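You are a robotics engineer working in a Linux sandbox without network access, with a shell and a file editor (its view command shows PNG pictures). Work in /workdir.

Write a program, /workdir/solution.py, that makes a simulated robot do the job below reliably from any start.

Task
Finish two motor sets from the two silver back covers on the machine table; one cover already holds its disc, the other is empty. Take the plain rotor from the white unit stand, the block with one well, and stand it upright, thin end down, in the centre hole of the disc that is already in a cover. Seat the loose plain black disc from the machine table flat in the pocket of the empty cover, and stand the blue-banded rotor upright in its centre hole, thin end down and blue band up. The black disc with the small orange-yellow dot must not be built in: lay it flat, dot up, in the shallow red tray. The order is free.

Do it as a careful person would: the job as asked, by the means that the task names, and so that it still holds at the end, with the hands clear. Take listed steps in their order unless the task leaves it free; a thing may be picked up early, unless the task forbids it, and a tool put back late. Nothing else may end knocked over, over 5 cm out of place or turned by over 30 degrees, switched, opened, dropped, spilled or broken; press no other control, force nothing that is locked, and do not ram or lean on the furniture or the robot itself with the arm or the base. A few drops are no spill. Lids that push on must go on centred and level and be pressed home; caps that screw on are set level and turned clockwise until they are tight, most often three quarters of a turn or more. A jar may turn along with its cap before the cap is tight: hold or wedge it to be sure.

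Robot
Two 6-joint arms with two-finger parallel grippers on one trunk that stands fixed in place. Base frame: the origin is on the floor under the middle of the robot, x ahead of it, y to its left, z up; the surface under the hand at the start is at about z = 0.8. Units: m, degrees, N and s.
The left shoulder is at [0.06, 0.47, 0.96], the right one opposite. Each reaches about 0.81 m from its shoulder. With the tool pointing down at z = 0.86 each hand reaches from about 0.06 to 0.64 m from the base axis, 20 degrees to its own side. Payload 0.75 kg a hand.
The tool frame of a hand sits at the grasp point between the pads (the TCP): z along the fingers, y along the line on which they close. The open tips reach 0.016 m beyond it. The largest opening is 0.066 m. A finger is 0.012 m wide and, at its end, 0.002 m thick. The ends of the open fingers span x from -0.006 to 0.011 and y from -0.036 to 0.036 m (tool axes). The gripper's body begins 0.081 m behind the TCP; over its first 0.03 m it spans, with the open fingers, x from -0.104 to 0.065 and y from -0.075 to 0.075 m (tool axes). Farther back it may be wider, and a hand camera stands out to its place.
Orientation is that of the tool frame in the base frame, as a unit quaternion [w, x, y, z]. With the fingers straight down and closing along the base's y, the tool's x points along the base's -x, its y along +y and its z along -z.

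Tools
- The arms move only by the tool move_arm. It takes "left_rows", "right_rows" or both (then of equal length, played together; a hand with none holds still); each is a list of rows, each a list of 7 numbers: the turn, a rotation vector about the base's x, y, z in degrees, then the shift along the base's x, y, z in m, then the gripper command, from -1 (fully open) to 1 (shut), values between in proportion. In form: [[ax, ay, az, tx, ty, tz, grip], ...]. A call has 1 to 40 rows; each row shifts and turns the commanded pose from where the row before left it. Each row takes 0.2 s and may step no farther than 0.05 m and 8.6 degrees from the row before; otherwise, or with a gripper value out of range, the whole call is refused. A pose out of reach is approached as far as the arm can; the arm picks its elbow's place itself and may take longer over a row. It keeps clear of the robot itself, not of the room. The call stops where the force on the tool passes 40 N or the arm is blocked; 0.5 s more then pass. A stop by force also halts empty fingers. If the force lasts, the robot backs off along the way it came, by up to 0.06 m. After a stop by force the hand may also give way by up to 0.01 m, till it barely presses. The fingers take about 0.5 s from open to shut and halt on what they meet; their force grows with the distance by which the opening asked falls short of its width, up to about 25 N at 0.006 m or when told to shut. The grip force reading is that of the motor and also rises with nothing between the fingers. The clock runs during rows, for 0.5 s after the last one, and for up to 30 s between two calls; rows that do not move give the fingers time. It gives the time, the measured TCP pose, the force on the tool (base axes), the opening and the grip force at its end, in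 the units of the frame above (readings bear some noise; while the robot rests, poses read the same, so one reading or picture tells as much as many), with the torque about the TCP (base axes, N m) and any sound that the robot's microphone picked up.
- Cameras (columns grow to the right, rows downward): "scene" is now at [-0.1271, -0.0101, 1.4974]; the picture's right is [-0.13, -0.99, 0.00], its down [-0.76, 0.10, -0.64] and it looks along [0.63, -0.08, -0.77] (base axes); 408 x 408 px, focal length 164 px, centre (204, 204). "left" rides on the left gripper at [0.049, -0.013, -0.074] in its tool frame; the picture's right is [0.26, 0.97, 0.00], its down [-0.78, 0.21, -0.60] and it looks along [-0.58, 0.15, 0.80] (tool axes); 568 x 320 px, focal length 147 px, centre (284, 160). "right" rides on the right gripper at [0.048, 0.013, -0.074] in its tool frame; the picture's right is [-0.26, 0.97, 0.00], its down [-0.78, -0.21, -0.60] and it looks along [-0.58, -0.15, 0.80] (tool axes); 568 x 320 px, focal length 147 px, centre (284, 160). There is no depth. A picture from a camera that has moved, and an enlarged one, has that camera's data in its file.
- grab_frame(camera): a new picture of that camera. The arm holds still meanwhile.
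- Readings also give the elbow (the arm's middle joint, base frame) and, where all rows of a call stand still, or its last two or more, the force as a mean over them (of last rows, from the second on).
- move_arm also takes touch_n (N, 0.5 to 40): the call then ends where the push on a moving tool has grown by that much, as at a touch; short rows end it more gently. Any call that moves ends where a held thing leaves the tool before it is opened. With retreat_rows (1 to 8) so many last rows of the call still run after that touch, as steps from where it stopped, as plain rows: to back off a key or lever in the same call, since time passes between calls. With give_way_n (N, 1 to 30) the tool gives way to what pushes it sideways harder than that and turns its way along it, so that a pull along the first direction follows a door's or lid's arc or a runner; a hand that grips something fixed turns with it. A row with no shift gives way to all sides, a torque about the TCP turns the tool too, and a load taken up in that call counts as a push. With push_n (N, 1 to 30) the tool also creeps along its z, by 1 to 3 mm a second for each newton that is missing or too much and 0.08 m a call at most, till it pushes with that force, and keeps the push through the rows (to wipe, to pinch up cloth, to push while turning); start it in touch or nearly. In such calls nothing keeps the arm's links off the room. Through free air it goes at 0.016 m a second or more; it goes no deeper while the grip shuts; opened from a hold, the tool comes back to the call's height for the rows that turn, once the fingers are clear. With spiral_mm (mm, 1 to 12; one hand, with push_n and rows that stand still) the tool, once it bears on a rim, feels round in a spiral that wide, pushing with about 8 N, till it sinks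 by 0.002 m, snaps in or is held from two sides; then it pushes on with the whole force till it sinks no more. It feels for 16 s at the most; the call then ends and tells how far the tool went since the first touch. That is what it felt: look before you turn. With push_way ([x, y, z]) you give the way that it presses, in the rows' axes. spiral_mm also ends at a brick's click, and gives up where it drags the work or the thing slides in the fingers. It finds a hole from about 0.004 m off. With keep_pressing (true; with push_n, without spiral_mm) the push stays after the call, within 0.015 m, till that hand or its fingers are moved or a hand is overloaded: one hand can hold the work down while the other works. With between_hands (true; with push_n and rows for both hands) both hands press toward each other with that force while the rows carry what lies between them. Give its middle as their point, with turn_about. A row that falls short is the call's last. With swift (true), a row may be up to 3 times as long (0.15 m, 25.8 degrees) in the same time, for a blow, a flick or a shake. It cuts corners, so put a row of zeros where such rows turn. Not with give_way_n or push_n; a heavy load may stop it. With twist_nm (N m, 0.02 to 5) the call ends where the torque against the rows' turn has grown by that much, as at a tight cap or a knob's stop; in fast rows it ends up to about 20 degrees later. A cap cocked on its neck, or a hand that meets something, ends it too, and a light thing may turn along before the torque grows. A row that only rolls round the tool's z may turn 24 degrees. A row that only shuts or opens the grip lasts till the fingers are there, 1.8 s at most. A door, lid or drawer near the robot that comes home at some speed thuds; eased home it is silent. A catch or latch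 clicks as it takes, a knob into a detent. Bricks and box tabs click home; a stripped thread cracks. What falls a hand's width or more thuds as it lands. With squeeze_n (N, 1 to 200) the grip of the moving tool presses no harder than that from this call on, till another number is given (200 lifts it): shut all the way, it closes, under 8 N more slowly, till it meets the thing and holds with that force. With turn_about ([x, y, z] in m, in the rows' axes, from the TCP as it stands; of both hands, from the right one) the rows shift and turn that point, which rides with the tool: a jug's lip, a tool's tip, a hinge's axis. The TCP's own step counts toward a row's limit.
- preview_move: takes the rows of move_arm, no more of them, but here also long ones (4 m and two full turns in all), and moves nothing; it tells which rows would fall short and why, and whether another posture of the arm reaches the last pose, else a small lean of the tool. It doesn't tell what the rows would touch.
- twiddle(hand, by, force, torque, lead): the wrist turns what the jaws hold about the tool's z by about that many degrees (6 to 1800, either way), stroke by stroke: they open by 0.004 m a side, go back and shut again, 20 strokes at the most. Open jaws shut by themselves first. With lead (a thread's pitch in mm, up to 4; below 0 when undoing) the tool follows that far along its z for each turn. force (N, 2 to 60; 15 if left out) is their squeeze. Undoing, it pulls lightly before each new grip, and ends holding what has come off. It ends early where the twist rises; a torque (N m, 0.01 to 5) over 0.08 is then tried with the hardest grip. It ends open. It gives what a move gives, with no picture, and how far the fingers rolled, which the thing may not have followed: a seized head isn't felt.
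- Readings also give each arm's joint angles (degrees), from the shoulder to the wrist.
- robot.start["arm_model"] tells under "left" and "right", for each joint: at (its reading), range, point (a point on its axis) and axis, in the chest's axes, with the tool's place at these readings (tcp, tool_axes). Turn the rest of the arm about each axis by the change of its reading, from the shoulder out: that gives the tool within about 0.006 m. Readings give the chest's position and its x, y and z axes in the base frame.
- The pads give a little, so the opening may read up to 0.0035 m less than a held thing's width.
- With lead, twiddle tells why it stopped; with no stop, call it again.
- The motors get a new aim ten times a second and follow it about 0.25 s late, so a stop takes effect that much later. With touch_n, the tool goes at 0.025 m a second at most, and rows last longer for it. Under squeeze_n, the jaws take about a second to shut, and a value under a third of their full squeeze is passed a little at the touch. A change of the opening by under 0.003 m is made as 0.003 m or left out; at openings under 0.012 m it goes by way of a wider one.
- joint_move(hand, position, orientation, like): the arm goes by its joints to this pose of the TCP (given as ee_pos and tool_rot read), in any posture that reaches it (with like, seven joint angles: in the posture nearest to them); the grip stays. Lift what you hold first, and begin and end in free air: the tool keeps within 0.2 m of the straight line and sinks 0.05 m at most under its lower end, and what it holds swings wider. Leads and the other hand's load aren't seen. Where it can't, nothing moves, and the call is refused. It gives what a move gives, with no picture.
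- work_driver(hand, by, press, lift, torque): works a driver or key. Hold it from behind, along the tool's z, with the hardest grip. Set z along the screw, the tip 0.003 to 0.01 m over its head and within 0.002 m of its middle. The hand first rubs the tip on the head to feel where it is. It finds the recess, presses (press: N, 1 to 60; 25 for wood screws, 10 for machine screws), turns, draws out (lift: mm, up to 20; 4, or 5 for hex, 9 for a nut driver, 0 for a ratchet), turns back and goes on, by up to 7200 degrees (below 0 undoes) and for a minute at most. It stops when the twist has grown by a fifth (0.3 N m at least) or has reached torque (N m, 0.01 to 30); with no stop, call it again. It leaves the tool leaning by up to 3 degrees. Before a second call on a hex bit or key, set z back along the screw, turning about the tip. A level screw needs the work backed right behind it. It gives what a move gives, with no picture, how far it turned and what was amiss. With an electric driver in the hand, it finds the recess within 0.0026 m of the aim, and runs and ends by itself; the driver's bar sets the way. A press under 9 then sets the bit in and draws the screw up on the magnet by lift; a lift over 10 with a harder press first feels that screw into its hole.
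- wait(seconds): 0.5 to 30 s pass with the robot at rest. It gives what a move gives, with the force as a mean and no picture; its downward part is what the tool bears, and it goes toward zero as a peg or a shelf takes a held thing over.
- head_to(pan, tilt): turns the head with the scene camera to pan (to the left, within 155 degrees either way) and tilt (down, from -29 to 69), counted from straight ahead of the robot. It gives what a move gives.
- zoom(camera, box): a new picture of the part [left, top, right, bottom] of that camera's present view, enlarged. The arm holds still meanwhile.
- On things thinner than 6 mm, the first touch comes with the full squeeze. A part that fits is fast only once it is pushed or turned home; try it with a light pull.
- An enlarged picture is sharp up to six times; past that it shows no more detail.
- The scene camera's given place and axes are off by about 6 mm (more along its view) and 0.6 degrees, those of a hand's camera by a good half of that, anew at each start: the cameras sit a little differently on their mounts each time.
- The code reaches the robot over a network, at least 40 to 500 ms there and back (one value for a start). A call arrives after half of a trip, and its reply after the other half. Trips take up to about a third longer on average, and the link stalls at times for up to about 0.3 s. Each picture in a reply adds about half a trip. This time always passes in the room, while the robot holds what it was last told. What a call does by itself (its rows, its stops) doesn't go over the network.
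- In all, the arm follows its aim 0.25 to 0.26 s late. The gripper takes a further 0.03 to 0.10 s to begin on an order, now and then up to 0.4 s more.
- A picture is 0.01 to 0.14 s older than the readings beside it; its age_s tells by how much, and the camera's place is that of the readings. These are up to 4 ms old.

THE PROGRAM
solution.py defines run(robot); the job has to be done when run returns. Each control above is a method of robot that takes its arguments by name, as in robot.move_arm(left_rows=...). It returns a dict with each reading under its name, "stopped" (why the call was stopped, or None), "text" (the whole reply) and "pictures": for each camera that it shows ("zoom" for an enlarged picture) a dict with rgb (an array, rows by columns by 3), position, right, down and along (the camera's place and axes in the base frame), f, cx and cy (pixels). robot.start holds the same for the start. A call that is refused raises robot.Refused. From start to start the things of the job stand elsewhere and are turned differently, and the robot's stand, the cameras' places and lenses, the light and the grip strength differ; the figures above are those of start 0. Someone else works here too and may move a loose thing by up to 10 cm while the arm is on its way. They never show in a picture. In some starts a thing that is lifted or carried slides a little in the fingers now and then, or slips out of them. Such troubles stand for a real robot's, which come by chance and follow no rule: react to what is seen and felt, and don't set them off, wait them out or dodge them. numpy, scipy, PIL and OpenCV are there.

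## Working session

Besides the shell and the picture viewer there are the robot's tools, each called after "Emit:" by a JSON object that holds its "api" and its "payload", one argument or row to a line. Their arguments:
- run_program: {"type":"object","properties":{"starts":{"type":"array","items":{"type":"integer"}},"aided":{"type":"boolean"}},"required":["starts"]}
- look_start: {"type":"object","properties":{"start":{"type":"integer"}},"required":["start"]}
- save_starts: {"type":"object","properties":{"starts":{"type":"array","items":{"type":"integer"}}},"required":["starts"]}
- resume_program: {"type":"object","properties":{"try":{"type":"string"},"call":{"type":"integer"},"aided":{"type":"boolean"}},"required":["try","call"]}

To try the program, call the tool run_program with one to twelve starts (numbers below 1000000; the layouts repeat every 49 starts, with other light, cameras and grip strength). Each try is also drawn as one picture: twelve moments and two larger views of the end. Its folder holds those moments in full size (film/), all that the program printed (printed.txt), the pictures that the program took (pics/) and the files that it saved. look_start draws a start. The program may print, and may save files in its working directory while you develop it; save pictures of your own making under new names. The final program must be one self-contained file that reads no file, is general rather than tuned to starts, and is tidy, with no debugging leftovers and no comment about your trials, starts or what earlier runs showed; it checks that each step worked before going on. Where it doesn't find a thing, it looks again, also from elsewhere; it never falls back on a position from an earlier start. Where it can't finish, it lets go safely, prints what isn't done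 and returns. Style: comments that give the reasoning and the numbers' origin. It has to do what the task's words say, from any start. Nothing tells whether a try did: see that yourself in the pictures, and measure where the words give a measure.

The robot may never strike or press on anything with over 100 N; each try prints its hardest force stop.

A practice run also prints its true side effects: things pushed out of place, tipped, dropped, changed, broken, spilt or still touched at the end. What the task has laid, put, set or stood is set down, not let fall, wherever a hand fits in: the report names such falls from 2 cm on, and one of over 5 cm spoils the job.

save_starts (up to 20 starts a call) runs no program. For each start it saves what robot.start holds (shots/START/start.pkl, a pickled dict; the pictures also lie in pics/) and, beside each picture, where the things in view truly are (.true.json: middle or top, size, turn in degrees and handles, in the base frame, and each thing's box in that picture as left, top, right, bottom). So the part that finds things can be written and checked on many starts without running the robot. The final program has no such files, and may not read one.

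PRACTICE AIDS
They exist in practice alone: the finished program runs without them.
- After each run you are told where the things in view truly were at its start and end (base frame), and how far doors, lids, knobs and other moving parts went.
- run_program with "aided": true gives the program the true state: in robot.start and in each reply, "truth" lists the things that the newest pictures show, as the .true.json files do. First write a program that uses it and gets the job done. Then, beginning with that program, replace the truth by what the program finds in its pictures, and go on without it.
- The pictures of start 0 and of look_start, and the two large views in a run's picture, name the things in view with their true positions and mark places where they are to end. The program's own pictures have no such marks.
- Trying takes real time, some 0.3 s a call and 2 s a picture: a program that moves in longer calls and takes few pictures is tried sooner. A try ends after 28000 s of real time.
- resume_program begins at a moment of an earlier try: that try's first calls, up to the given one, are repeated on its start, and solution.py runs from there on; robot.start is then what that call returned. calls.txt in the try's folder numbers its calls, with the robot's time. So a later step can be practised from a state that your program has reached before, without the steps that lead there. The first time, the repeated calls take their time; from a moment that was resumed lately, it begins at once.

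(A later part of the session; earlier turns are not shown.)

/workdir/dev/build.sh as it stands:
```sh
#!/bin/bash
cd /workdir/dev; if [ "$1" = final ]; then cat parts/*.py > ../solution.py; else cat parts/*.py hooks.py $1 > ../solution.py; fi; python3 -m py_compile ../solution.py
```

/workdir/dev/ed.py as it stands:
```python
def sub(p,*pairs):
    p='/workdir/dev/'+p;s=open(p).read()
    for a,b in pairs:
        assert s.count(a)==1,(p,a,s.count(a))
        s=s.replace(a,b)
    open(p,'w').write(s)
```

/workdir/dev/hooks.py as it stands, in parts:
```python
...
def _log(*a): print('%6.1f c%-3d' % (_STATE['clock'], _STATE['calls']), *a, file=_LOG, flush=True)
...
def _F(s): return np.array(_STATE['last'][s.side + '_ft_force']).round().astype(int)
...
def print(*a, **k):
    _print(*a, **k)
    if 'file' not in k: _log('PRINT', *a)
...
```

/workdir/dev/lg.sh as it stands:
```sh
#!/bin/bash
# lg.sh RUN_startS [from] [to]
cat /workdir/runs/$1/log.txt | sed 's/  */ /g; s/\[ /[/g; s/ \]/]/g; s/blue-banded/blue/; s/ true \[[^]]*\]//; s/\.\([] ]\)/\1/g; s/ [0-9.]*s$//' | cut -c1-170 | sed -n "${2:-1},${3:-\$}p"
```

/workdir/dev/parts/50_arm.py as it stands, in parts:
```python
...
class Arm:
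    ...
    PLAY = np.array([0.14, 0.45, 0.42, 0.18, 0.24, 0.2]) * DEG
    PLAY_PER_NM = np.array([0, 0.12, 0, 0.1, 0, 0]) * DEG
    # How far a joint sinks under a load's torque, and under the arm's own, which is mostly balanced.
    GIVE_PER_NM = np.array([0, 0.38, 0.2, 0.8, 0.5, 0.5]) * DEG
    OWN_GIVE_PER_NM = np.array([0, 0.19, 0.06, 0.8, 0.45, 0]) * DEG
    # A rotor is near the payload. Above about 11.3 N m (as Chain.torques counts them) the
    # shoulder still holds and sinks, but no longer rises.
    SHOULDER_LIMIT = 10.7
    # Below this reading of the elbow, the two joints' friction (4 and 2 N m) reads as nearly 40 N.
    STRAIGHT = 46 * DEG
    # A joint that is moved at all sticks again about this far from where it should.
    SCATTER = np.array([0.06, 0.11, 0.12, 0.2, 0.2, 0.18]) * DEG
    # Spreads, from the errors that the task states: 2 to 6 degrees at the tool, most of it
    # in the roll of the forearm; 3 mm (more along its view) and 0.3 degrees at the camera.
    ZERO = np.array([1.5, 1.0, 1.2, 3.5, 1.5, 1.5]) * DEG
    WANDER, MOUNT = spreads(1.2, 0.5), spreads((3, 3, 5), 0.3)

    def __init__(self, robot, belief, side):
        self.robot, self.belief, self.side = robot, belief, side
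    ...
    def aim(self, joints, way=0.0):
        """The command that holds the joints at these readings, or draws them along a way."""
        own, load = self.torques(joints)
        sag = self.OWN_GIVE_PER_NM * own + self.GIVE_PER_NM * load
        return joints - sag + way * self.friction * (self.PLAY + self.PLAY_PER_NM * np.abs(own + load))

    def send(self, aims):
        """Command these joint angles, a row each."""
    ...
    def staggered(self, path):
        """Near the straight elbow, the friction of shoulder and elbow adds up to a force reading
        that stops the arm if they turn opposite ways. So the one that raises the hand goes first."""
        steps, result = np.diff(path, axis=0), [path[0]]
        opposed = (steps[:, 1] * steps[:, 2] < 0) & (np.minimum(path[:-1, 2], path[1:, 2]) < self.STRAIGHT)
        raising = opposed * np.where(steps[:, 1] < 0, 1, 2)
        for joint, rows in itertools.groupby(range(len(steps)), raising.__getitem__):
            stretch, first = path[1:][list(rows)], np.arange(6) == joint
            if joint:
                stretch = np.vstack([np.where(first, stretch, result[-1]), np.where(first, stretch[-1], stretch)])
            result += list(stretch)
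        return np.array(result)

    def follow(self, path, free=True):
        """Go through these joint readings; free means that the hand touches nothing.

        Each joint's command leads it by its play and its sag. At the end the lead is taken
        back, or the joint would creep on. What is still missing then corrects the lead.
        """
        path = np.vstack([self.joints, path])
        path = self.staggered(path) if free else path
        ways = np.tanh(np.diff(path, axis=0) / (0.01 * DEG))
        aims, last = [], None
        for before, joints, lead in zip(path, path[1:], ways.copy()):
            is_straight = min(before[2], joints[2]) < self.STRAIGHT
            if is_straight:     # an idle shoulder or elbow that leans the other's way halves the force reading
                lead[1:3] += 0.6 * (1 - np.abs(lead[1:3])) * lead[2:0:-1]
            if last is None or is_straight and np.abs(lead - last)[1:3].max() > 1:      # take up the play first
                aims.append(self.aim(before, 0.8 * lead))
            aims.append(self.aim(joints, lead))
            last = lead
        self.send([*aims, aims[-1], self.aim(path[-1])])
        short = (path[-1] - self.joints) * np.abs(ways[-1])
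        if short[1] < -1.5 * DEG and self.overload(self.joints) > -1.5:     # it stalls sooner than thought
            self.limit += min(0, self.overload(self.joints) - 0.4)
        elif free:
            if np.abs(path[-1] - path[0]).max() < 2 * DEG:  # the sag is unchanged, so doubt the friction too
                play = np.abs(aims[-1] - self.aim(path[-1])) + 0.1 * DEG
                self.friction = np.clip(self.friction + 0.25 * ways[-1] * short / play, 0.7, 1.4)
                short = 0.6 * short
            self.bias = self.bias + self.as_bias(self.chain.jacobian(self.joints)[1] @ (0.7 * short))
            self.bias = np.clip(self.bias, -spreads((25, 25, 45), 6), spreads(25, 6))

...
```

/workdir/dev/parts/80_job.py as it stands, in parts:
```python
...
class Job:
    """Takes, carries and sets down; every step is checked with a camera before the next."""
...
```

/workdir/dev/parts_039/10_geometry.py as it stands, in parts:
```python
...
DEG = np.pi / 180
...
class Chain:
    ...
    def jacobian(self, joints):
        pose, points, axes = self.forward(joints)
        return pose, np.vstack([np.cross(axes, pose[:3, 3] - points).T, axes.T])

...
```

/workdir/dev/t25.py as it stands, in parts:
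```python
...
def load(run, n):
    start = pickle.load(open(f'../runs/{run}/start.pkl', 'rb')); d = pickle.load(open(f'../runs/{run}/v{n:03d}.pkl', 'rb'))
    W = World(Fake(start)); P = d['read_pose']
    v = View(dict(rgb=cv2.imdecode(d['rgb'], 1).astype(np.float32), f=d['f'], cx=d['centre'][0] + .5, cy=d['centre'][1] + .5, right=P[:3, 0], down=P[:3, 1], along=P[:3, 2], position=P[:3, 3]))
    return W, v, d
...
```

```bash
cd /workdir/dev; for r in 041_start65 041_start114; do ./lg.sh $r | grep -B4 -A1 "force on the tool" | cut -c1-150; done;  python3 - <<'E'
import pickle, numpy as np
np.set_printoptions(suppress=True, linewidth=200, precision=1)
for r,a,b in (('041_start65',90,135),('041_start114',90,135)):
    M=pickle.load(open(f'/workdir/runs/{r}/moves.pkl','rb'))
    for m in M:
        if a<=m['call']<=b: print(m['call'],m['side'],len(m['path']),np.degrees(m['path'][0]),'->',np.degrees(m['path'][-1]),np.degrees(m['after']),m['F'])
E
cat x_fric.py | head -40
```

```text
 175.1 c98 SET dotted disc
 179.0 c99 line miss [0.4 0.9 6.9 0.6 -0.2] F [9 17 0] over -0.2
 179.0 c100 v054 right dotted disc HELD ok f559 sup 0.90 n 84 sur 0.2 err [1.1 2 0.6] tilt 0.6/1
 179.0 c100 relieved q [61.8 58.8 38.6 22.1 53.8 -33.8] over -0.2 limit 10.7
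 181.4 c101 PRINT the right arm stopped: stopped in row 4 (right hand): the force on the tool passed its limit at 40 N (the readings are from after th
 181.4 c101 SET dotted disc
 181.4 c102 v055 right dotted disc HELD ok f558 sup 0.88 n 82 sur 0.3 err [0.7 2.1 0.8] tilt 2.7/3
 181.4 c102 relieved q [61.8 56.8 38.9 22.4 53.7 -34.3] over -0.3 limit 10.7
 183.9 c103 PRINT the right arm stopped: stopped in row 5 (right hand): the force on the tool passed its limit at 40 N (the readings are from after th
 183.9 c103 SET dotted disc
 160.4 c100 SET dotted disc
 163.7 c101 line miss [-0.8 -0.9 -4 -0.4 0.1] F [3 11 -2] over -0.2
 163.7 c102 v056 right dotted disc HELD ok f518 sup 0.91 n 84 sur 0.1 err [3.4 0.7 0.1] tilt 0.2/0
 163.7 c102 relieved q [70.8 59.8 39.2 -16.6 53.5 35.8] over -0.2 limit 10.7
 165.6 c103 PRINT the right arm stopped: stopped in row 3 (right hand): the force on the tool passed its limit at 40 N (the readings are from after th
 165.6 c103 SET dotted disc
 165.6 c104 v057 right dotted disc HELD ok f519 sup 0.95 n 87 sur 0.0 err [3.9 0.6 0.3] tilt 1.0/1
 165.6 c104 relieved q [70.8 58.5 39.9 -16.8 52.9 36] over -0.3 limit 10.7
 170.4 c105 PRINT the right arm stopped: stopped in row 17 (right hand): the force on the tool passed its limit at 40 N (the readings are from after t
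 170.4 c105 SET dotted disc
 170.4 c106 v058 right dotted disc HELD ok f519 sup 0.84 n 77 sur 0.1 err [3.5 1.7 0.9] tilt 6.9/7
 170.4 c106 relieved q [70.8 52.3 40.6 -16.8 52.4 36.3] over -0.4 limit 10.7
 173.4 c107 PRINT the right arm stopped: stopped in row 10 (right hand): the force on the tool passed its limit at 40 N (the readings are from after t
 173.4 c107 SET dotted disc
 173.4 c108 v059 right dotted disc HELD ok f519 sup 0.85 n 78 sur 0.2 err [2.5 1 0.4] tilt 7.2/7
 173.4 c108 relieved q [70.8 52.3 39.8 -16.7 52.7 36.2] over -0.4 limit 10.7
 177.0 c109 PRINT the right arm stopped: stopped in row 13 (right hand): the force on the tool passed its limit at 40 N (the readings are from after t
 177.0 c109 SET dotted disc
93 right 6 [ 61.6  58.8  35.   21.1  57.6 -31. ] -> [ 61.8  60.9  39.8  23.1  51.3 -35. ] [ 61.8  61.   39.3  23.1  51.9 -34.8] [-10.2, -19.3, -2.2]
95 right 4 [ 61.8  61.   39.3  23.1  51.9 -34.8] -> [ 61.8  61.9  40.3  23.5  49.9 -35.9] [ 61.8  62.   40.3  23.4  49.9 -36.1] [-5.3, -11.7, -3.3]
99 right 10 [ 61.8  62.   40.2  23.4  50.  -35.9] -> [ 61.8  59.5  38.5  22.2  54.  -34. ] [ 61.8  58.8  38.6  22.1  53.8 -33.8] [8.9, 16.6, -0.5]
106 right 25 [ 61.8  54.3  38.9  22.5  53.7 -34.2] -> [23.  54.2 46.2 -4.3 47.9 13.5] [22.9 55.8 46.2 -3.5 47.9 13.1] [-8.2, -4.1, -7.6]
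109 right 3 [22.9 55.8 46.2 -3.5 47.9 13.1] -> [22.7 55.9 49.7 -4.7 42.1 14.1] [22.5 57.  49.3 -3.9 41.9 13.5] [-9.4, -3.5, -3.3]
111 right 2 [22.5 57.  49.3 -3.9 41.9 13.5] -> [22.5 57.  48.3 -3.9 42.5 13.3] [22.5 57.  47.8 -3.8 43.1 13.5] [2.9, 1.3, 0.0]
112 right 2 [22.5 57.  47.8 -3.8 43.1 13.5] -> [22.5 57.  48.1 -3.8 43.1 13.3] [22.5 57.  48.1 -3.6 42.9 13.2] [-10.1, -4.1, -2.3]
113 right 2 [22.5 57.  48.1 -3.6 42.9 13.2] -> [22.5 57.6 48.1 -3.6 42.9 13.2] [22.5 57.5 48.1 -3.4 42.8 13.2] [-6.0, -1.5, -1.4]
115 right 11 [22.5 57.5 48.1 -3.1 42.9 13.3] -> [22.6 54.3 45.5 -2.6 48.6 12.6] [22.5 54.2 45.9 -2.3 48.4 12.6] [-0.9, -0.4, -0.5]
118 right 37 [22.5 54.3 45.9 -2.3 48.4 12.6] -> [  4.3 -16.3 110.8   3.8  87.8   6. ] [  4.3 -16.1 111.2   3.9  87.4   5.9] [-1.1, 1.2, -2.7]
130 right 36 [  4.3 -16.1 111.2   3.9  87.2   5.9] -> [ 26.4  52.8  40.1  21.4 119.8  31.8] [ 26.3  53.3  40.7  21.3 119.8  31.7] [-13.9, -7.0, -5.9]
133 right 6 [ 26.3  53.2  40.6  21.3 119.8  31.7] -> [ 26.3  55.6  44.4  19.9 113.3  29.3] [ 26.4  55.7  44.5  19.8 113.4  29. ] [20.3, 9.8, 0.2]
135 right 9 [ 26.4  55.7  44.5  19.8 113.4  29. ] -> [ 26.3  58.6  46.4  19.4 108.5  28. ] [ 26.3  58.4  47.1  19.4 108.2  27.9] [18.5, 9.7, -2.3]
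92 right 7 [ 70.6  58.1  34.9 -14.1  57.6  32.1] -> [ 70.6  61.4  38.7 -16.   52.2  35.3] [ 70.6  61.2  38.9 -15.8  52.1  35.2] [-9.3, -25.5, -1.6]
94 right 2 [ 70.6  61.2  38.9 -15.8  52.1  35.2] -> [ 70.6  61.2  39.2 -16.2  52.1  35.6] [ 70.6  61.2  38.8 -16.1  52.3  35.5] [-9.6, -24.7, -1.3]
95 right 5 [ 70.6  61.2  38.8 -16.1  52.3  35.5] -> [ 70.6  62.2  39.9 -16.7  50.5  36.6] [ 70.6  62.2  40.5 -16.9  50.   36.8] [1.8, 5.1, -2.5]
97 right 2 [ 70.6  62.2  40.5 -16.9  50.   36.8] -> [ 70.6  62.2  40.5 -16.9  49.7  36.8] [ 70.6  62.1  40.7 -17.2  49.5  37. ] [3.9, 12.0, -0.1]
98 right 2 [ 70.6  62.1  40.7 -17.2  49.5  37. ] -> [ 70.7  62.1  40.7 -17.8  49.5  37.6] [ 70.7  62.1  40.8 -17.9  49.4  37.6] [3.3, 7.5, -1.3]
101 right 10 [ 70.7  62.1  40.8 -17.9  49.4  37.7] -> [ 70.7  59.5  39.3 -16.6  53.3  35.8] [ 70.8  59.8  39.2 -16.6  53.5  35.8] [3.0, 10.9, -2.1]
112 right 27 [ 70.8  52.2  39.  -16.7  53.1  36.3] -> [23.2 54.8 45.7 -4.9 47.3 14. ] [23.4 54.7 45.9 -5.  47.2 14.3] [-16.2, -7.4, -4.7]
115 right 5 [23.4 54.7 45.9 -5.  47.2 14.3] -> [22.8 55.9 49.9 -5.4 41.7 15.3] [22.9 55.9 50.  -5.5 41.4 15.4] [11.5, 6.0, -1.9]
117 right 2 [22.9 55.9 50.  -5.5 41.4 15.4] -> [22.8 55.9 51.  -5.5 40.5 15.4] [22.7 55.8 51.2 -5.4 40.3 15.3] [-3.6, -1.5, -4.2]
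118 right 2 [22.7 55.8 51.2 -5.4 40.3 15.3] -> [22.7 56.4 51.2 -5.4 40.3 15.3] [22.7 56.  51.5 -5.5 39.9 15.4] [4.6, 1.0, -3.6]
119 right 2 [22.7 56.  51.5 -5.5 39.9 15.4] -> [22.7 56.5 51.5 -5.5 39.9 15.4] [22.7 56.1 51.6 -5.7 39.8 15.6] [-14.1, -5.5, -3.2]
121 right 11 [22.8 56.1 51.6 -5.7 39.9 15.6] -> [22.8 52.7 49.4 -5.  45.5 14.8] [22.9 52.8 49.5 -5.  45.4 14.9] [23.4, 10.0, -0.6]
123 right 36 [22.9 52.8 49.5 -5.  45.4 14.9] -> [  4.4 -16.5 111.    4.1  87.5   5.9] [  4.5 -16.3 110.4   4.   87.6   6.1] [6.1, -1.2, 0.8]
135 right 35 [  4.6 -16.4 110.5   4.   87.9   6.1] -> [ 20.8  51.3  40.4  25.9 107.2  27. ] [ 20.9  51.1  41.2  25.9 107.3  26.8] [-8.6, -3.0, -4.2]

def _wander(arm, data, load, centres, rng, n):
    for c in centres:
        q = np.array(c, float) * DEG
        if arm.side == 'right': q *= [-1, 1, 1, -1, 1, -1]
        for k in range(n + 1):
            a = q + (rng.choice([-1, 1], 6) * rng.uniform(0.3, 1, 6) * [2, 4, 3, 3, 3, 3] * DEG if k else 0)
            before = arm.joints.copy(); c0 = arm.chain.solve(arm.command)
            m = int(np.abs(a - c0).max() / (3 * DEG)) + 1
            arm.send([c0 + (a - c0) * (i + 1) / m for i in range(m)])
            data.append((arm.side, load, before, a, arm.joints.copy(), _STATE['last'][arm.side + '_ft_force']))
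            pickle.dump(data, open('fric.pkl', 'wb'))

def _job_run(self):
    world = self.world; rng = np.random.default_rng(1); data = []
    for arm in world.arms: self.park(arm)
    world.survey()
    right, left = world.arms
    C = [(10, -10, 100, 0, 60, 0), (25, 5, 85, 40, 50, -60), (25, 15, 75, -40, 60, 40), (25, 18, 60, 0, 30, 0), (20, 0, 95, 80, 70, -90), (20, 10, 70, 20, 90, 0)]
    _wander(right, data, 0, C + [(25, 28, 45, 0, 60, 0), (10, -10, 100, 0, 60, 0)], rng, 5); self.park(right)
    _wander(left, data, 0, C + [(25, 28, 45, 0, 60, 0), (10, -10, 100, 0, 60, 0)], rng, 5); self.park(left)
    world.measure_fingers(left)
    thing = world.plain_rotor
    merit, arm, grip, stance = self.planner.transfer(thing, self.berth_at(thing, world.built_in_disc))
    line = Arm.line
    def nolift(s, goal, *a, **k):
        if not s.held: return line(s, goal, *a, **k)
        c0 = s.chain.solve(s.command)
        up = s.joints_for(shifted(s.tool, 70 * MM * UP)) - s.joints; up[1] = -3.5 * DEG
        s.send([c0 + up * (i + 1) / 12 for i in range(12)])
        c0 = s.chain.solve(s.command); _log('lifted', s.tool[:3, 3], s.joints / DEG)
        s.send([c0 + np.array([0, 0, -4, 0, 30, 0]) * DEG * (i + 1) / 10 for i in range(10)])
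        _log('tucked', s.tool[:3, 3], s.joints / DEG)
        c0 = s.chain.solve(s.command)
        s.send([c0 + np.array([0, -20, 0, 0, 0, 0]) * DEG * (i + 1) / 12 for i in range(12)])
        _log('raised', s.tool[:3, 3], s.joints / DEG)
        _wander(s, data, 1, [c for c in C if c[1] != 18] + [(25, 10, 60, 0, 50, 0), (40, 20, 80, 60, 60, -80)], rng, 6)
        raise Trouble('done')
    Arm.line = nolift
    self.take(arm, thing, grip, stance)
```

```bash
cd /workdir/dev; cat > x_straight.py <<'E'
# force reading near the straight elbow
_init = Job.__init__
def _i(self, robot):
    _init(self, robot); w = self.world; self.anchors = {w.dotted_disc: w.tray}
Job.__init__ = _i
def _bo(self, arm, berth):
    home = arm.joints.copy(); home[1] -= 1 * DEG
    def go(end, n, tag, back=True):
        q0 = arm.joints.copy(); way = np.tanh((end - q0) / (0.01 * DEG))
        aims = [arm.aim(q0, 0.8 * way)] + [arm.aim(q0 + (end - q0) * (k + 1) / n, way) for k in range(n)]
        try:
            arm.send(aims); F = _F(arm); J = arm.chain.jacobian(arm.joints)[1]
            tau = J.T @ np.r_[_STATE['last'][arm.side + '_ft_force'], _STATE['last'][arm.side + '_wrist_torque']]
            _log(tag, 'ok  ', q0[1:3] / DEG, '->', arm.joints[1:3] / DEG, 'want', end[1:3] / DEG, 'F', F, 'tau', tau)
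            arm.send([arm.aim(end)])
            J = arm.chain.jacobian(arm.joints)[1]
            tau = J.T @ np.r_[_STATE['last'][arm.side + '_ft_force'], _STATE['last'][arm.side + '_wrist_torque']]
            _log('      rest', arm.joints[1:3] / DEG, 'F', _F(arm), 'tau', tau)
        except Trouble as t: _log(tag, 'STOP', q0[1:3] / DEG, '->', arm.joints[1:3] / DEG, str(t)[22:45], 'F', _F(arm))
    for ratio in (0.0, 0.2, 0.5):
        for speed in (0.25, 0.5, 1, 2):
            e = arm.joints.copy(); e[1] -= 4 * DEG; e[2] -= 4 * ratio * DEG
            go(e, int(4 / speed), 'UP ratio %.1f speed %.2f' % (ratio, speed))
            e = home.copy(); e[2] = max(e[2], arm.joints[2] + 0.3 * DEG) if ratio == 0 else e[2]
            go(e, 12, '   down')
    raise SystemExit
Job.bring_over = _bo
Job.wind_up = lambda s: None
E
./build.sh x_straight.py
```

```text
(no output)
```

Emit:
{"api": "run_program", "payload": {
  "starts": [114],
  "aided": true
}}

```text
start 114: the program ran to its end; ended at 152 s after 82 calls; force stops 0; side effects: test disc is still touched; picture: runs/042_start114/film.png
truly, at the start (base frame, m): rotor middle [0.477, 0.115, 0.912], turned -90.0 degrees; inertia disc bore top [0.415, 0.28, 0.798], turned -102.0 degrees; inertia disc middle [0.304, -0.148, 0.804], turned -123.0 degrees; back cover pocket top [0.435, -0.078, 0.813], turned 8.0 degrees; blue banded rotor middle [0.455, -0.203, 0.82], turned -90.0 degrees; inertia disc bore top [0.304, -0.148, 0.785], turned 60.0 degrees; test disc middle [0.32, 0.173, 0.806], turned -69.0 degrees; red reject tray top [0.712, -0.182, 0.803], turned 92.0 degrees; back cover middle [0.435, -0.078, 0.812], turned 10.0 degrees; top drawer middle [0.436, 0.676, 0.637],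 slid to 0.0 (shut 0.0, open 0.34); bench scale middle [0.41, -0.4, 0.809], turned -90.0 degrees; bench scale tare button middle [0.324, -0.455, 0.819], slid to -0.0 (shut 0.0, open 0.002); arbor press ram middle [0.66, -0.4, 1.123], slid to 0.0 (shut 0.0, open 0.039); white unit stand middle [0.477, 0.115, 0.834], turned -90.0 degrees
truly, at the end (base frame, m): rotor middle [0.477, 0.115, 0.912], turned -90.0 degrees; inertia disc bore top [0.415, 0.28, 0.798], turned -102.0 degrees; inertia disc middle [0.304, -0.148, 0.804], turned -123.0 degrees; blue banded rotor middle [0.455, -0.203, 0.82], turned -90.0 degrees; inertia disc bore top [0.304, -0.148, 0.785], turned 60.0 degrees; test disc middle [0.319, 0.175, 0.859], turned -66.0 degrees; red reject tray top [0.712, -0.182, 0.803], turned 92.0 degrees; inertia disc middle [0.415, 0.28, 0.817], turned -90.0 degrees; back cover middle [0.415, 0.28, 0.812], turned -90.0 degrees; white unit stand middle [0.477, 0.115, 0.834], turned -90.0 degrees; back cover middle [0.435, -0.078, 0.812], turned 10.0 degrees; press power switch middle [0.576, 0.3, 0.844], turned to 90.0 degrees (shut 0.0, open 90.0); green rack middle [0.595, 0.06, 0.811], turned -90.0 degrees; red emergency stop middle [0.615, 0.245, 0.858], slid to 0.0 (shut 0.0, open 0.008); counter reset button middle [0.572, 0.35, 0.839], slid to -0.0 (shut 0.0, open 0.004); cupboard door middle [0.335, 0.279, 0.448], turned to 0.0 degrees (shut 0.0, open 100.0)
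truly, parts that move: top drawer slides from 0 (shut) to 340 (open) mm: 0 at the start, 0 to 0 on the way, 0 at the end; bench scale tare button slides from 0 (shut) to 2 (open) mm: -0 at the start, -0 to -0 on the way, -0 at the end; arbor press ram slides from 0 (shut) to 39 (open) mm: 0 at the start, 0 to 0 on the way, 0 at the end; gauge measure button slides from 0 (shut) to 4 (open) mm: -0 at the start, -0 to -0 on the way, -0 at the end; gauge probe slides from 0 (shut) to 60 (open) mm: -0 at the start, -0 to -0 on the way, -0 at the end; arbor press lever turns from 0 (shut) to 90 (open) degrees: -0 at the start, -0 to -0 on the way, -0 at the end; gauge air valve turns from 0 (shut) to 90 (open) degrees: 0 at the start, 0 to 0 on the way, 0 at the end; counter reset button slides from 0 (shut) to 4 (open) mm: -0 at the start, -0 to -0 on the way, -0 at the end
```

```bash
cd /workdir/dev; ./lg.sh 042_start114 | sed -n '/SET/,$p'
```

```text
 61.5 c32 SET dotted disc
 65.3 c33 line miss [0 0.9 5.3 0.3 -0.5] F [-2 -4 -3] over -0.6
 65.3 c34 v009 right dotted disc HELD ok f595 sup 0.87 n 83 sur 0.1 err [7.7 -3.2 0.1] tilt 0.7/1
 69.7 c35 UP ratio 0.0 speed 0.25 ok [51.2 58] -> [47 58] want [47.2 58] F [6 13 -8] tau [-0.7 4.8 0.4 -0.3 -1.4 -0.1]
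 70.5 c36 rest [47 58.1] F [10 16 -1] tau [-1.7 0.3 -3 0.2 -2.1 0.1]
 73.7 c37 down ok [47 58.1] -> [50.4 59.4] want [50.2 58.4] F [-4 -9 3] tau [0.5 -0.9 1.4 -0 1.6 0]
 74.5 c38 rest [50.4 59] F [-7 -12 -5] tau [1.1 4.7 5.4 -0.7 2.5 -0.1]
 76.9 c39 UP ratio 0.0 speed 0.50 ok [50.4 59] -> [46.1 59.1] want [46.4 59] F [13 23 -7] tau [-1.7 3.7 -2.5 -0 -3 -0]
 77.7 c40 rest [46 59.6] F [8 11 -2] tau [-1.7 0.9 -1.7 0.1 -1.5 0.1]
 80.9 c41 down ok [46 59.6] -> [50.1 61] want [50.2 59.9] F [4 6 4] tau [-0.8 -2.9 -3 0.2 -1.1 -0.1]
 81.7 c42 rest [50.1 61] F [1 2 -4] tau [-0.2 3.1 1.7 -0.2 0.5 0.1]
 83.3 c43 UP ratio 0.0 speed 1.00 ok [50.1 61] -> [45.6 61.2] want [46.1 61] F [8 15 -9] tau [-1 4.9 -0.2 -0.1 -1.6 0.1]
 84.1 c44 rest [45.6 61.3] F [3 5 -1] tau [-0.6 0.6 -0.7 0.1 -0.6 0]
 87.3 c45 down ok [45.6 61.3] -> [50.4 62.3] want [50.2 61.6] F [0 0 3] tau [0.2 -1.5 -0.8 0.2 0.1 0]
 88.1 c46 rest [50.4 62.3] F [0 0 -6] tau [-0.2 3.7 2.1 -0.3 0.3 0]
 89.2 c47 UP ratio 0.0 speed 2.00 ok [50.4 62.3] -> [46.3 62.2] want [46.4 62.3] F [7 10 -8] tau [-1.3 4.6 0.6 -0.3 -0.8 0]
 90.1 c48 rest [46.2 62.2] F [2 2 -2] tau [-0.4 1.2 0.2 -0.2 -0.2 -0.1]
 93.3 c49 down ok [46.2 62.2] -> [50.4 63.3] want [50.2 62.5] F [3 4 4] tau [-0.4 -2.5 -2.3 0.2 -0.6 -0.1]
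 94.0 c50 rest [50.4 63.3] F [-4 -6 -5] tau [0.8 4 3.7 -0.5 1.4 -0]
 98.1 c51 UP ratio 0.2 speed 0.25 ok [50.4 63.3] -> [46.4 62.3] want [46.4 62.5] F [-2 -3 -11] tau [0 7.4 5.1 -0.7 1.2 0]
 98.8 c52 rest [46.4 62.3] F [9 15 -2] tau [-1.3 0.1 -3.1 0.1 -2.1 -0.1]
 102.0 c53 down ok [46.4 62.3] -> [50.4 58.2] want [50.2 58] F [-14 -24 -1] tau [2 2.7 6.4 -0.5 3.9 0]
 102.9 c54 rest [50.5 58] F [-3 -4 -4] tau [0.6 3.4 3 -0.4 1.2 -0]
 105.4 c55 UP ratio 0.2 speed 0.50 ok [50.5 58] -> [46.1 57.4] want [46.5 57.2] F [2 4 -8] tau [-0.1 5.6 2.8 -0.4 0.5 0]
 106.2 c56 rest [46 57.7] F [10 16 1] tau [-1.9 -1 -3.8 0.2 -2.4 -0]
 109.6 c57 down ok [46 57.7] -> [50.6 58.5] want [50.2 58] F [-5 -9 2] tau [0.6 -0.3 1.8 -0 1.4 0.1]
 110.5 c58 rest [50.7 58] F [1 0 -5] tau [-0.6 3.7 2.3 -0.5 0.7 -0]
 112.2 c59 UP ratio 0.2 speed 1.00 ok [50.7 58] -> [46.6 57.2] want [46.7 57.2] F [5 9 -8] tau [-0.6 5 1.2 -0.4 -0.6 -0]
 113.0 c60 rest [46.3 57.2] F [4 5 0] tau [-1 -0.2 -1.1 0.1 -0.6 0]
 116.2 c61 down ok [46.3 57.2] -> [50.3 58.7] want [50.2 58] F [4 5 3] tau [-0.9 -2.4 -2.4 0.2 -0.9 -0]
 117.0 c62 rest [50.3 58.7] F [-3 -6 -6] tau [0.3 4 3.5 -0.4 1.1 0.1]
 118.2 c63 UP ratio 0.2 speed 2.00 ok [50.3 58.7] -> [46 58.1] want [46.3 57.9] F [0 -2 -9] tau [-0.3 6.6 4.5 -0.6 1.5 0.1]
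 119.0 c64 rest [45.9 58.1] F [3 4 -1] tau [-0.5 0.6 -0.4 -0.1 -0.3 -0.1]
 122.2 c65 down ok [45.9 58.1] -> [50.6 57.8] want [50.2 58] F [-7 -14 1] tau [0.7 0.6 3.1 -0.2 2.2 0]
 123.0 c66 rest [50.6 57.8] F [2 2 -5] tau [-0.5 3 1.3 -0.2 -0 0.1]
 127.0 c67 UP ratio 0.5 speed 0.25 ok [50.6 57.8] -> [46.4 55.7] want [46.6 55.8] F [2 3 -8] tau [-0.5 5.8 3.1 -0.5 0.6 0]
 127.8 c68 rest [46.4 55.9] F [9 15 1] tau [-1 -0.8 -3.4 0.2 -2.1 -0.1]
 131.1 c69 down ok [46.4 55.9] -> [50.4 58.2] want [50.2 58] F [4 6 3] tau [-0.5 -2 -2.3 0.4 -0.8 0.1]
 131.9 c70 rest [50.4 58.3] F [-3 -5 -4] tau [0.1 3.3 2.9 -0.3 0.9 0.1]
 134.3 c71 UP ratio 0.5 speed 0.50 ok [50.4 58.3] -> [46.1 56.6] want [46.4 56.3] F [-1 -2 -10] tau [0.2 7 4.9 -0.7 1.6 0]
 135.1 c72 rest [46.1 56.5] F [4 8 -1] tau [-0.4 0.5 -1.3 -0 -1 -0.1]
 138.3 c73 down ok [46.1 56.5] -> [50.4 58.6] want [50.2 58] F [4 5 4] tau [-0.7 -2.6 -2.5 0.3 -0.8 0]
 139.1 c74 rest [50.4 58.6] F [-6 -9 -6] tau [1 4.7 4.7 -0.4 1.8 0.1]
 140.7 c75 UP ratio 0.5 speed 1.00 ok [50.4 58.6] -> [46.2 56.5] want [46.4 56.6] F [-1 -3 -10] tau [-0.4 7 4.9 -0.7 1.4 0.1]
 141.5 c76 rest [46.2 56.3] F [-5 -7 -2] tau [1.4 2 2.8 -0.3 1.8 -0.1]
 144.7 c77 down ok [46.2 56.3] -> [50.7 57.8] want [50.2 58] F [0 2 2] tau [0.3 -1.7 -1.4 0.1 -0.6 -0.1]
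 145.5 c78 rest [50.7 57.9] F [2 3 -6] tau [-1 3.2 1.2 -0.3 -0.5 0]
 146.7 c79 UP ratio 0.5 speed 2.00 ok [50.7 57.9] -> [46.9 55.2] want [46.7 55.9] F [-1 0 -9] tau [0.8 6.6 4.2 -0.6 1.2 -0]
 147.5 c80 rest [46.9 55.2] F [-6 -8 -5] tau [1.1 3.5 3.8 -0.3 1.7 0.1]
 150.7 c81 down ok [46.9 55.2] -> [50.6 58] want [50.2 58] F [4 6 3] tau [-1 -2.4 -2.7 0.2 -1.1 -0]
 151.6 c82 rest [50.6 57.8] F [-10 -15 -5] tau [1.9 4.4 5.7 -0.4 2.8 0.1]
```

```bash
cd /workdir/dev; ./lg.sh 042_start114 | grep -A3 TAKE; ./lg.sh 041_start114 | grep -A3 "TAKE dotted";  ./lg.sh 040_start65 | grep -A3 "TAKE dotted"; sed -n 1,40p t40.py
```

```text
 11.8 c13 TAKE dotted disc right lean 45
 35.5 c14 jaws 66 -> 65.9
 43.7 c15 travel right to [327.4 167.9 883] miss [-1.4 0.8 -3.8 -0.3 0.7 0] q [61.7 52.7 51.4 32.3 39.7 -46.6] zero [0 0 0 0 0 0]
 43.7 c16 fingers right False [0 0 0 0 0 0]
 137.5 c86 TAKE dotted disc right lean 35
 142.3 c87 jaws 66 -> 65.9
 148.8 c88 travel right to [319.7 171.7 883.9] miss [-0.5 0.7 4.5 0.4 -0.1 -0.1] q [70.5 58.1 34.9 -14.1 57.6 32.1] zero [1.6 0.4 -0.6 -3.4 -1.8 -0.4]
 148.8 c88 fingers right True [-0 4.1 2 0.2 -0 -0]
 218.6 c117 TAKE dotted disc right lean 35
 223.1 c118 jaws 66 -> 66.0
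 230.4 c119 travel right to [320.6 170.8 883.9] miss [2 -0.1 2.1 0.2 0 -0.1] q [61.8 58.1 35.3 20.5 57.4 -30.5] zero [1.9 0.3 -0.2 -3.6 -2.2 0.1]
 230.4 c119 fingers right True [0.7 1.8 -3.1 -0.1 -0.1 -0.1]
--
 250.7 c136 TAKE dotted disc right lean 35
 261.4 c137 jaws 66 -> 66.0
 273.0 c139 travel right to [316.3 171.8 883.9] miss [-1.3 0.5 0.4 -0.1 0.1 -0.1] q [70.9 59.2 33.3 -15 59.5 33.7] zero [1.9 0.1 -0 -3.5 -2.4 0]
 273.0 c139 fingers right True [0.8 1.8 -3.1 -0.1 -0.1 -0.1]
from t39 import *
def synth(seed):
    rng = np.random.default_rng(seed); st = pickle.load(open('../shots/0/start.pkl','rb')); J = Job(type('R', (), dict(start=st, Refused=Exception))); W = J.world
    off = np.array([rng.choice([0, .05]), rng.choice([-.05, 0, .05]), 0]); W.front = .263 + off[0]
    def put(th, c, yaw=None): th.put(frame(off + (c[0], c[1], 0), rot((rng.uniform(0, 6.3) if yaw is None else yaw) * UP)) @ th.family.resting, np.zeros(6))
    put(W.stand, (.477, .065), 0); put(W.tray, (rng.uniform(.61, .71), rng.uniform(-.29, -.22))); put(W.filled_cover, (.415, .23), 0)
    put(W.empty_cover, (rng.uniform(.43, .48), rng.uniform(-.14, -.055))); put(W.blue_rotor, (.442, -.253), 0)
    W.built_in_disc.put(W.filled_cover.pose @ Cover.seat, np.zeros(6), host=W.filled_cover); W.plain_rotor.put(W.stand.pose @ Stand.seat, np.zeros(6))
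    for th, ys in (W.plain_disc, (-.2, -.05)), (W.dotted_disc, (-.11, .17)):
        while True:
            put(th, (rng.uniform(.3, .39), rng.uniform(*ys)))
            if W.is_free(th, th.pose, .012): break
    return J, rng, off, put
if __name__ == '__main__':
  for s in range(int(sys.argv[1]), int(sys.argv[2]), 2):
    J, rng, off, put = synth(s); row = []; W = J.world
    for th in J.anchors:
        if len(sys.argv) > 3:
            if th.family is not Rotor: finish(J, th); continue
            while True:
                put(th, (rng.uniform(.3, .52), rng.uniform(-.33, .05) if th is W.blue_rotor else rng.uniform(-.1, .4)))
                if W.is_free(th, th.pose, .0): break
            row.append('%s yaw %.0f' % (th.place[:2], bearing(th.pose[:3, 2]) / DEG))
        row.append(describe(J, th)); finish(J, th)
    print(s, off[:2], ' | '.join(row), flush=True)
```

```bash
cd /workdir/dev; python3 - <<'E'
from ed import sub
sub('parts/50_arm.py', ('''            is_straight = min(before[2], joints[2]) < self.STRAIGHT
            if is_straight:     # an idle shoulder or elbow that leans the other's way halves the force reading
                lead[1:3] += 0.6 * (1 - np.abs(lead[1:3])) * lead[2:0:-1]
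''','''            is_straight = free and min(before[2], joints[2]) < self.STRAIGHT
            if is_straight:
                lead[1:3] += self.LEAN * (1 - np.abs(lead[1:3])) * lead[2:0:-1]
'''),('''    # Below this reading of the elbow, the two joints' friction (4 and 2 N m) reads as nearly 40 N.
    STRAIGHT = 46 * DEG
''','''    # Below this reading of the elbow, the friction of shoulder and elbow (4 and 2 N m) reads as
    # over 40 N if they pull opposite ways. So an idle one leans the other's way, by this much of
    # its play; the elbow's play is no more than the doubt in its aim.
    STRAIGHT, LEAN = 46 * DEG, np.array([0.6, 2.0])
'''),('''        """Near the straight elbow, the friction of shoulder and elbow adds up to a force reading
        that stops the arm if they turn opposite ways. So the one that raises the hand goes first."""
''','''        """Where shoulder and straight elbow would turn opposite ways, the one that raises the hand goes first."""
'''))
E
./build.sh
```

```text
(no output)
```

Emit:
{"api": "run_program", "payload": {
  "starts": [65,114,105],
  "aided": true
}}

```text
start 65: the program ran to its end; ended at 322 s after 189 calls; force stops 2, the hardest at 40 N; side effects: none; picture: runs/043_start65/film.png
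truly, at the start (base frame, m): rotor middle [0.477, 0.115, 0.912], turned -90.0 degrees; inertia disc bore top [0.415, 0.28, 0.798], turned -102.0 degrees; inertia disc middle [0.304, -0.148, 0.804], turned -123.0 degrees; back cover pocket top [0.435, -0.078, 0.813], turned 8.0 degrees; blue banded rotor middle [0.455, -0.202, 0.82], turned -90.0 degrees; inertia disc bore top [0.304, -0.148, 0.785], turned 60.0 degrees; test disc middle [0.32, 0.173, 0.806], turned -69.0 degrees; red reject tray top [0.712, -0.182, 0.803], turned 92.0 degrees; back cover middle [0.435, -0.078, 0.812], turned 10.0 degrees; top drawer middle [0.436, 0.676, 0.637], slid to 0.0 (shut 0.0, open 0.34); bench scale middle [0.41, -0.4, 0.809], turned -90.0 degrees; back button middle [0.572, 0.45, 0.839], slid to -0.0 (shut 0.0, open 0.004); white unit stand middle [0.477, 0.115, 0.834], turned -90.0 degrees; bench scale tare button middle [0.324, -0.455, 0.819], slid to -0.0 (shut 0.0, open 0.002); arbor press ram middle [0.66, -0.4, 1.123], slid to 0.0 (shut 0.0, open 0.039); green rack middle [0.595, 0.06, 0.811], turned -90.0 degrees
truly, at the end (base frame, m): rotor middle [0.414, 0.28, 0.88], turned -111.0 degrees; inertia disc bore top [0.415, 0.28, 0.798], turned -102.0 degrees; inertia disc middle [0.435, -0.078, 0.817], turned -125.0 degrees; back cover pocket top [0.435, -0.078, 0.813], turned 8.0 degrees; blue banded rotor middle [0.435, -0.077, 0.88], turned 85.0 degrees; inertia disc bore top [0.435, -0.078, 0.798], turned 58.0 degrees; test disc middle [0.689, -0.204, 0.81], turned -147.0 degrees; red reject tray top [0.712, -0.182, 0.803], turned 92.0 degrees; bench scale tare button middle [0.324, -0.455, 0.819], slid to -0.0 (shut 0.0, open 0.002); bench scale middle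 [0.41, -0.4, 0.809], turned -90.0 degrees; gauge measure button middle [0.345, -0.618, 0.842], slid to -0.0 (shut 0.0, open 0.004); gauge probe middle [0.4, -0.694, 0.955], slid to -0.0 (shut 0.0, open 0.06); inertia disc middle [0.415, 0.28, 0.817], turned -90.0 degrees; back cover middle [0.415, 0.28, 0.812], turned -90.0 degrees; counter reset button middle [0.572, 0.35, 0.839], slid to -0.0 (shut 0.0, open 0.004); arbor press ram middle [0.66, -0.4, 1.123], slid to 0.0 (shut 0.0, open 0.039)
truly, parts that move: top drawer slides from 0 (shut) to 340 (open) mm: 0 at the start, 0 to 0 on the way, 0 at the end; back button slides from 0 (shut) to 4 (open) mm: -0 at the start, -0 to -0 on the way, -0 at the end; bench scale tare button slides from 0 (shut) to 2 (open) mm: -0 at the start, -0 to -0 on the way, -0 at the end; arbor press ram slides from 0 (shut) to 39 (open) mm: 0 at the start, 0 to 0 on the way, 0 at the end; gauge measure button slides from 0 (shut) to 4 (open) mm: -0 at the start, -0 to -0 on the way, -0 at the end; gauge probe slides from 0 (shut) to 60 (open) mm: -0 at the start, -0 to -0 on the way, -0 at the end; arbor press lever turns from 0 (shut) to 90 (open) degrees: -0 at the start, -0 to -0 on the way, -0 at the end; counter reset button slides from 0 (shut) to 4 (open) mm: -0 at the start, -0 to -0 on the way, -0 at the end
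the left camera does not show the plain rotor where it should be
the right arm stopped: stopped in row 19 (right hand): the force on the tool passed its limit at 40 N (the readings are from after the stop); the commanded pose is now the measured one
the right arm stopped: stopped in row 15 (right hand): the force on the tool passed its limit at 40 N (the readings are from after the stop); the commanded pose is now the measured one

start 114: the program ran to its end; ended at 235 s after 150 calls; force stops 0; side effects: none; picture: runs/043_start114/film.png
truly, at the start (base frame, m): rotor middle [0.477, 0.115, 0.912], turned -90.0 degrees; inertia disc bore top [0.415, 0.28, 0.798], turned -102.0 degrees; inertia disc middle [0.304, -0.148, 0.804], turned -123.0 degrees; back cover pocket top [0.435, -0.078, 0.813], turned 8.0 degrees; blue banded rotor middle [0.455, -0.203, 0.82], turned -90.0 degrees; inertia disc bore top [0.304, -0.148, 0.785], turned 60.0 degrees; test disc middle [0.32, 0.173, 0.806], turned -69.0 degrees; red reject tray top [0.712, -0.182, 0.803], turned 92.0 degrees; back cover middle [0.435, -0.078, 0.812], turned 10.0 degrees; top drawer middle [0.436, 0.676, 0.637], slid to 0.0 (shut 0.0, open 0.34); bench scale middle [0.41, -0.4, 0.809], turned -90.0 degrees; bench scale tare button middle [0.324, -0.455, 0.819], slid to -0.0 (shut 0.0, open 0.002); arbor press ram middle [0.66, -0.4, 1.123], slid to 0.0 (shut 0.0, open 0.039); white unit stand middle [0.477, 0.115, 0.834], turned -90.0 degrees
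truly, at the end (base frame, m): rotor middle [0.416, 0.28, 0.88], turned -175.0 degrees; inertia disc bore top [0.416, 0.28, 0.798], turned -103.0 degrees; inertia disc middle [0.435, -0.078, 0.817], turned -125.0 degrees; back cover pocket top [0.435, -0.078, 0.813], turned 8.0 degrees; blue banded rotor middle [0.435, -0.079, 0.88], turned 84.0 degrees; inertia disc bore top [0.435, -0.078, 0.798], turned 58.0 degrees; test disc middle [0.687, -0.206, 0.81], turned -115.0 degrees; red reject tray top [0.712, -0.182, 0.803], turned 92.0 degrees; bench scale tare button middle [0.324, -0.455, 0.819], slid to -0.0 (shut 0.0, open 0.002); bench scale middle [0.41, -0.4, 0.809], turned -90.0 degrees; gauge measure button middle [0.345, -0.618, 0.842], slid to -0.0 (shut 0.0, open 0.004); gauge probe middle [0.4, -0.694, 0.955], slid to -0.0 (shut 0.0, open 0.06); inertia disc middle [0.416, 0.28, 0.817], turned -91.0 degrees; back cover middle [0.415, 0.28, 0.812], turned -90.0 degrees; counter reset button middle [0.572, 0.35, 0.839], slid to -0.0 (shut 0.0, open 0.004); arbor press ram middle [0.66, -0.4, 1.123], slid to 0.0 (shut 0.0, open 0.039)
truly, parts that move: top drawer slides from 0 (shut) to 340 (open) mm: 0 at the start, 0 to 0 on the way, 0 at the end; bench scale tare button slides from 0 (shut) to 2 (open) mm: -0 at the start, -0 to -0 on the way, -0 at the end; arbor press ram slides from 0 (shut) to 39 (open) mm: 0 at the start, 0 to 0 on the way, 0 at the end; gauge measure button slides from 0 (shut) to 4 (open) mm: -0 at the start, -0 to -0 on the way, -0 at the end; gauge probe slides from 0 (shut) to 60 (open) mm: -0 at the start, -0 to -0 on the way, -0 at the end; arbor press lever turns from 0 (shut) to 90 (open) degrees: -0 at the start, -0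 to -0 on the way, -0 at the end; gauge air valve turns from 0 (shut) to 90 (open) degrees: 0 at the start, 0 to 0 on the way, 0 at the end; counter reset button slides from 0 (shut) to 4 (open) mm: -0 at the start, -0 to -0 on the way, -0 at the end

start 105: the program ran to its end; ended at 369 s after 235 calls; force stops 0; side effects: none; picture: runs/043_start105/film.png
truly, at the start (base frame, m): rotor middle [0.527, 0.065, 0.912], turned -90.0 degrees; inertia disc bore top [0.465, 0.23, 0.798], turned -102.0 degrees; inertia disc middle [0.364, -0.126, 0.804], turned -146.0 degrees; back cover pocket top [0.519, -0.06, 0.813], turned -172.0 degrees; blue banded rotor middle [0.505, -0.253, 0.82], turned -90.0 degrees; inertia disc bore top [0.364, -0.126, 0.785], turned 37.0 degrees; test disc middle [0.395, 0.14, 0.806], turned 78.0 degrees; red reject tray top [0.713, -0.247, 0.803], turned 118.0 degrees; back cover middle [0.519, -0.06, 0.812], turned -170.0 degrees; white unit stand middle [0.527, 0.065, 0.834], turned -90.0 degrees; bench scale middle [0.46, -0.45, 0.809], turned -90.0 degrees; bench scale tare button middle [0.374, -0.505, 0.819], slid to -0.0 (shut 0.0, open 0.002); green rack middle [0.645, 0.01, 0.811], turned -90.0 degrees; top drawer middle [0.486, 0.626, 0.637], slid to 0.0 (shut 0.0, open 0.34); red reject tray middle [0.713, -0.247, 0.815], turned 118.0 degrees; back button middle [0.622, 0.4, 0.839], slid to -0.0 (shut 0.0, open 0.004)
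truly, at the end (base frame, m): rotor middle [0.467, 0.23, 0.88], turned -107.0 degrees; inertia disc bore top [0.467, 0.23, 0.798], turned -103.0 degrees; inertia disc middle [0.518, -0.06, 0.817], turned -133.0 degrees; back cover pocket top [0.518, -0.06, 0.813], turned -172.0 degrees; blue banded rotor middle [0.519, -0.059, 0.88], turned 70.0 degrees; inertia disc bore top [0.518, -0.06, 0.798], turned 50.0 degrees; test disc middle [0.69, -0.258, 0.81], turned -16.0 degrees; red reject tray top [0.713, -0.247, 0.803], turned 118.0 degrees; bench scale tare button middle [0.374, -0.505, 0.819], slid to -0.0 (shut 0.0, open 0.002); bench scale middle [0.46, -0.45, 0.809], turned -90.0 degrees; gauge measure button middle [0.395, -0.668, 0.842], slid to -0.0 (shut 0.0, open 0.004); inertia disc middle [0.467, 0.23, 0.817], turned -91.0 degrees; gauge probe middle [0.45, -0.744, 0.955], slid to -0.0 (shut 0.0, open 0.06); back cover middle [0.466, 0.23, 0.812], turned -90.0 degrees; back button middle [0.622, 0.4, 0.839], slid to -0.0 (shut 0.0, open 0.004); arbor press ram middle [0.71, -0.45, 1.123], slid to 0.0 (shut 0.0, open 0.039)
truly, parts that move: bench scale tare button slides from 0 (shut) to 2 (open) mm: -0 at the start, -0 to -0 on the way, -0 at the end; top drawer slides from 0 (shut) to 340 (open) mm: 0 at the start, 0 to 0 on the way, 0 at the end; back button slides from 0 (shut) to 4 (open) mm: -0 at the start, -0 to -0 on the way, -0 at the end; gauge measure button slides from 0 (shut) to 4 (open) mm: -0 at the start, -0 to -0 on the way, -0 at the end; gauge probe slides from 0 (shut) to 60 (open) mm: -0 at the start, -0 to -0 on the way, -0 at the end; arbor press ram slides from 0 (shut) to 39 (open) mm: 0 at the start, 0 to 0 on the way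, 0 at the end; arbor press lever turns from 0 (shut) to 90 (open) degrees: -0 at the start, -0 to -0 on the way, -0 at the end; index button slides from 0 (shut) to 4 (open) mm: -0 at the start, -0 to -0 on the way, -0 at the end
the right arm stopped: stopped in row 6 (right hand): the held thing left the tool; the commanded pose is now the measured one
the dotted disc is not in the fingers, which read 0 mm
the left arm stopped: stopped in row 6 (left hand): the held thing left the tool; the commanded pose is now the measured one
the dotted disc is not in the fingers, which read 0 mm
```

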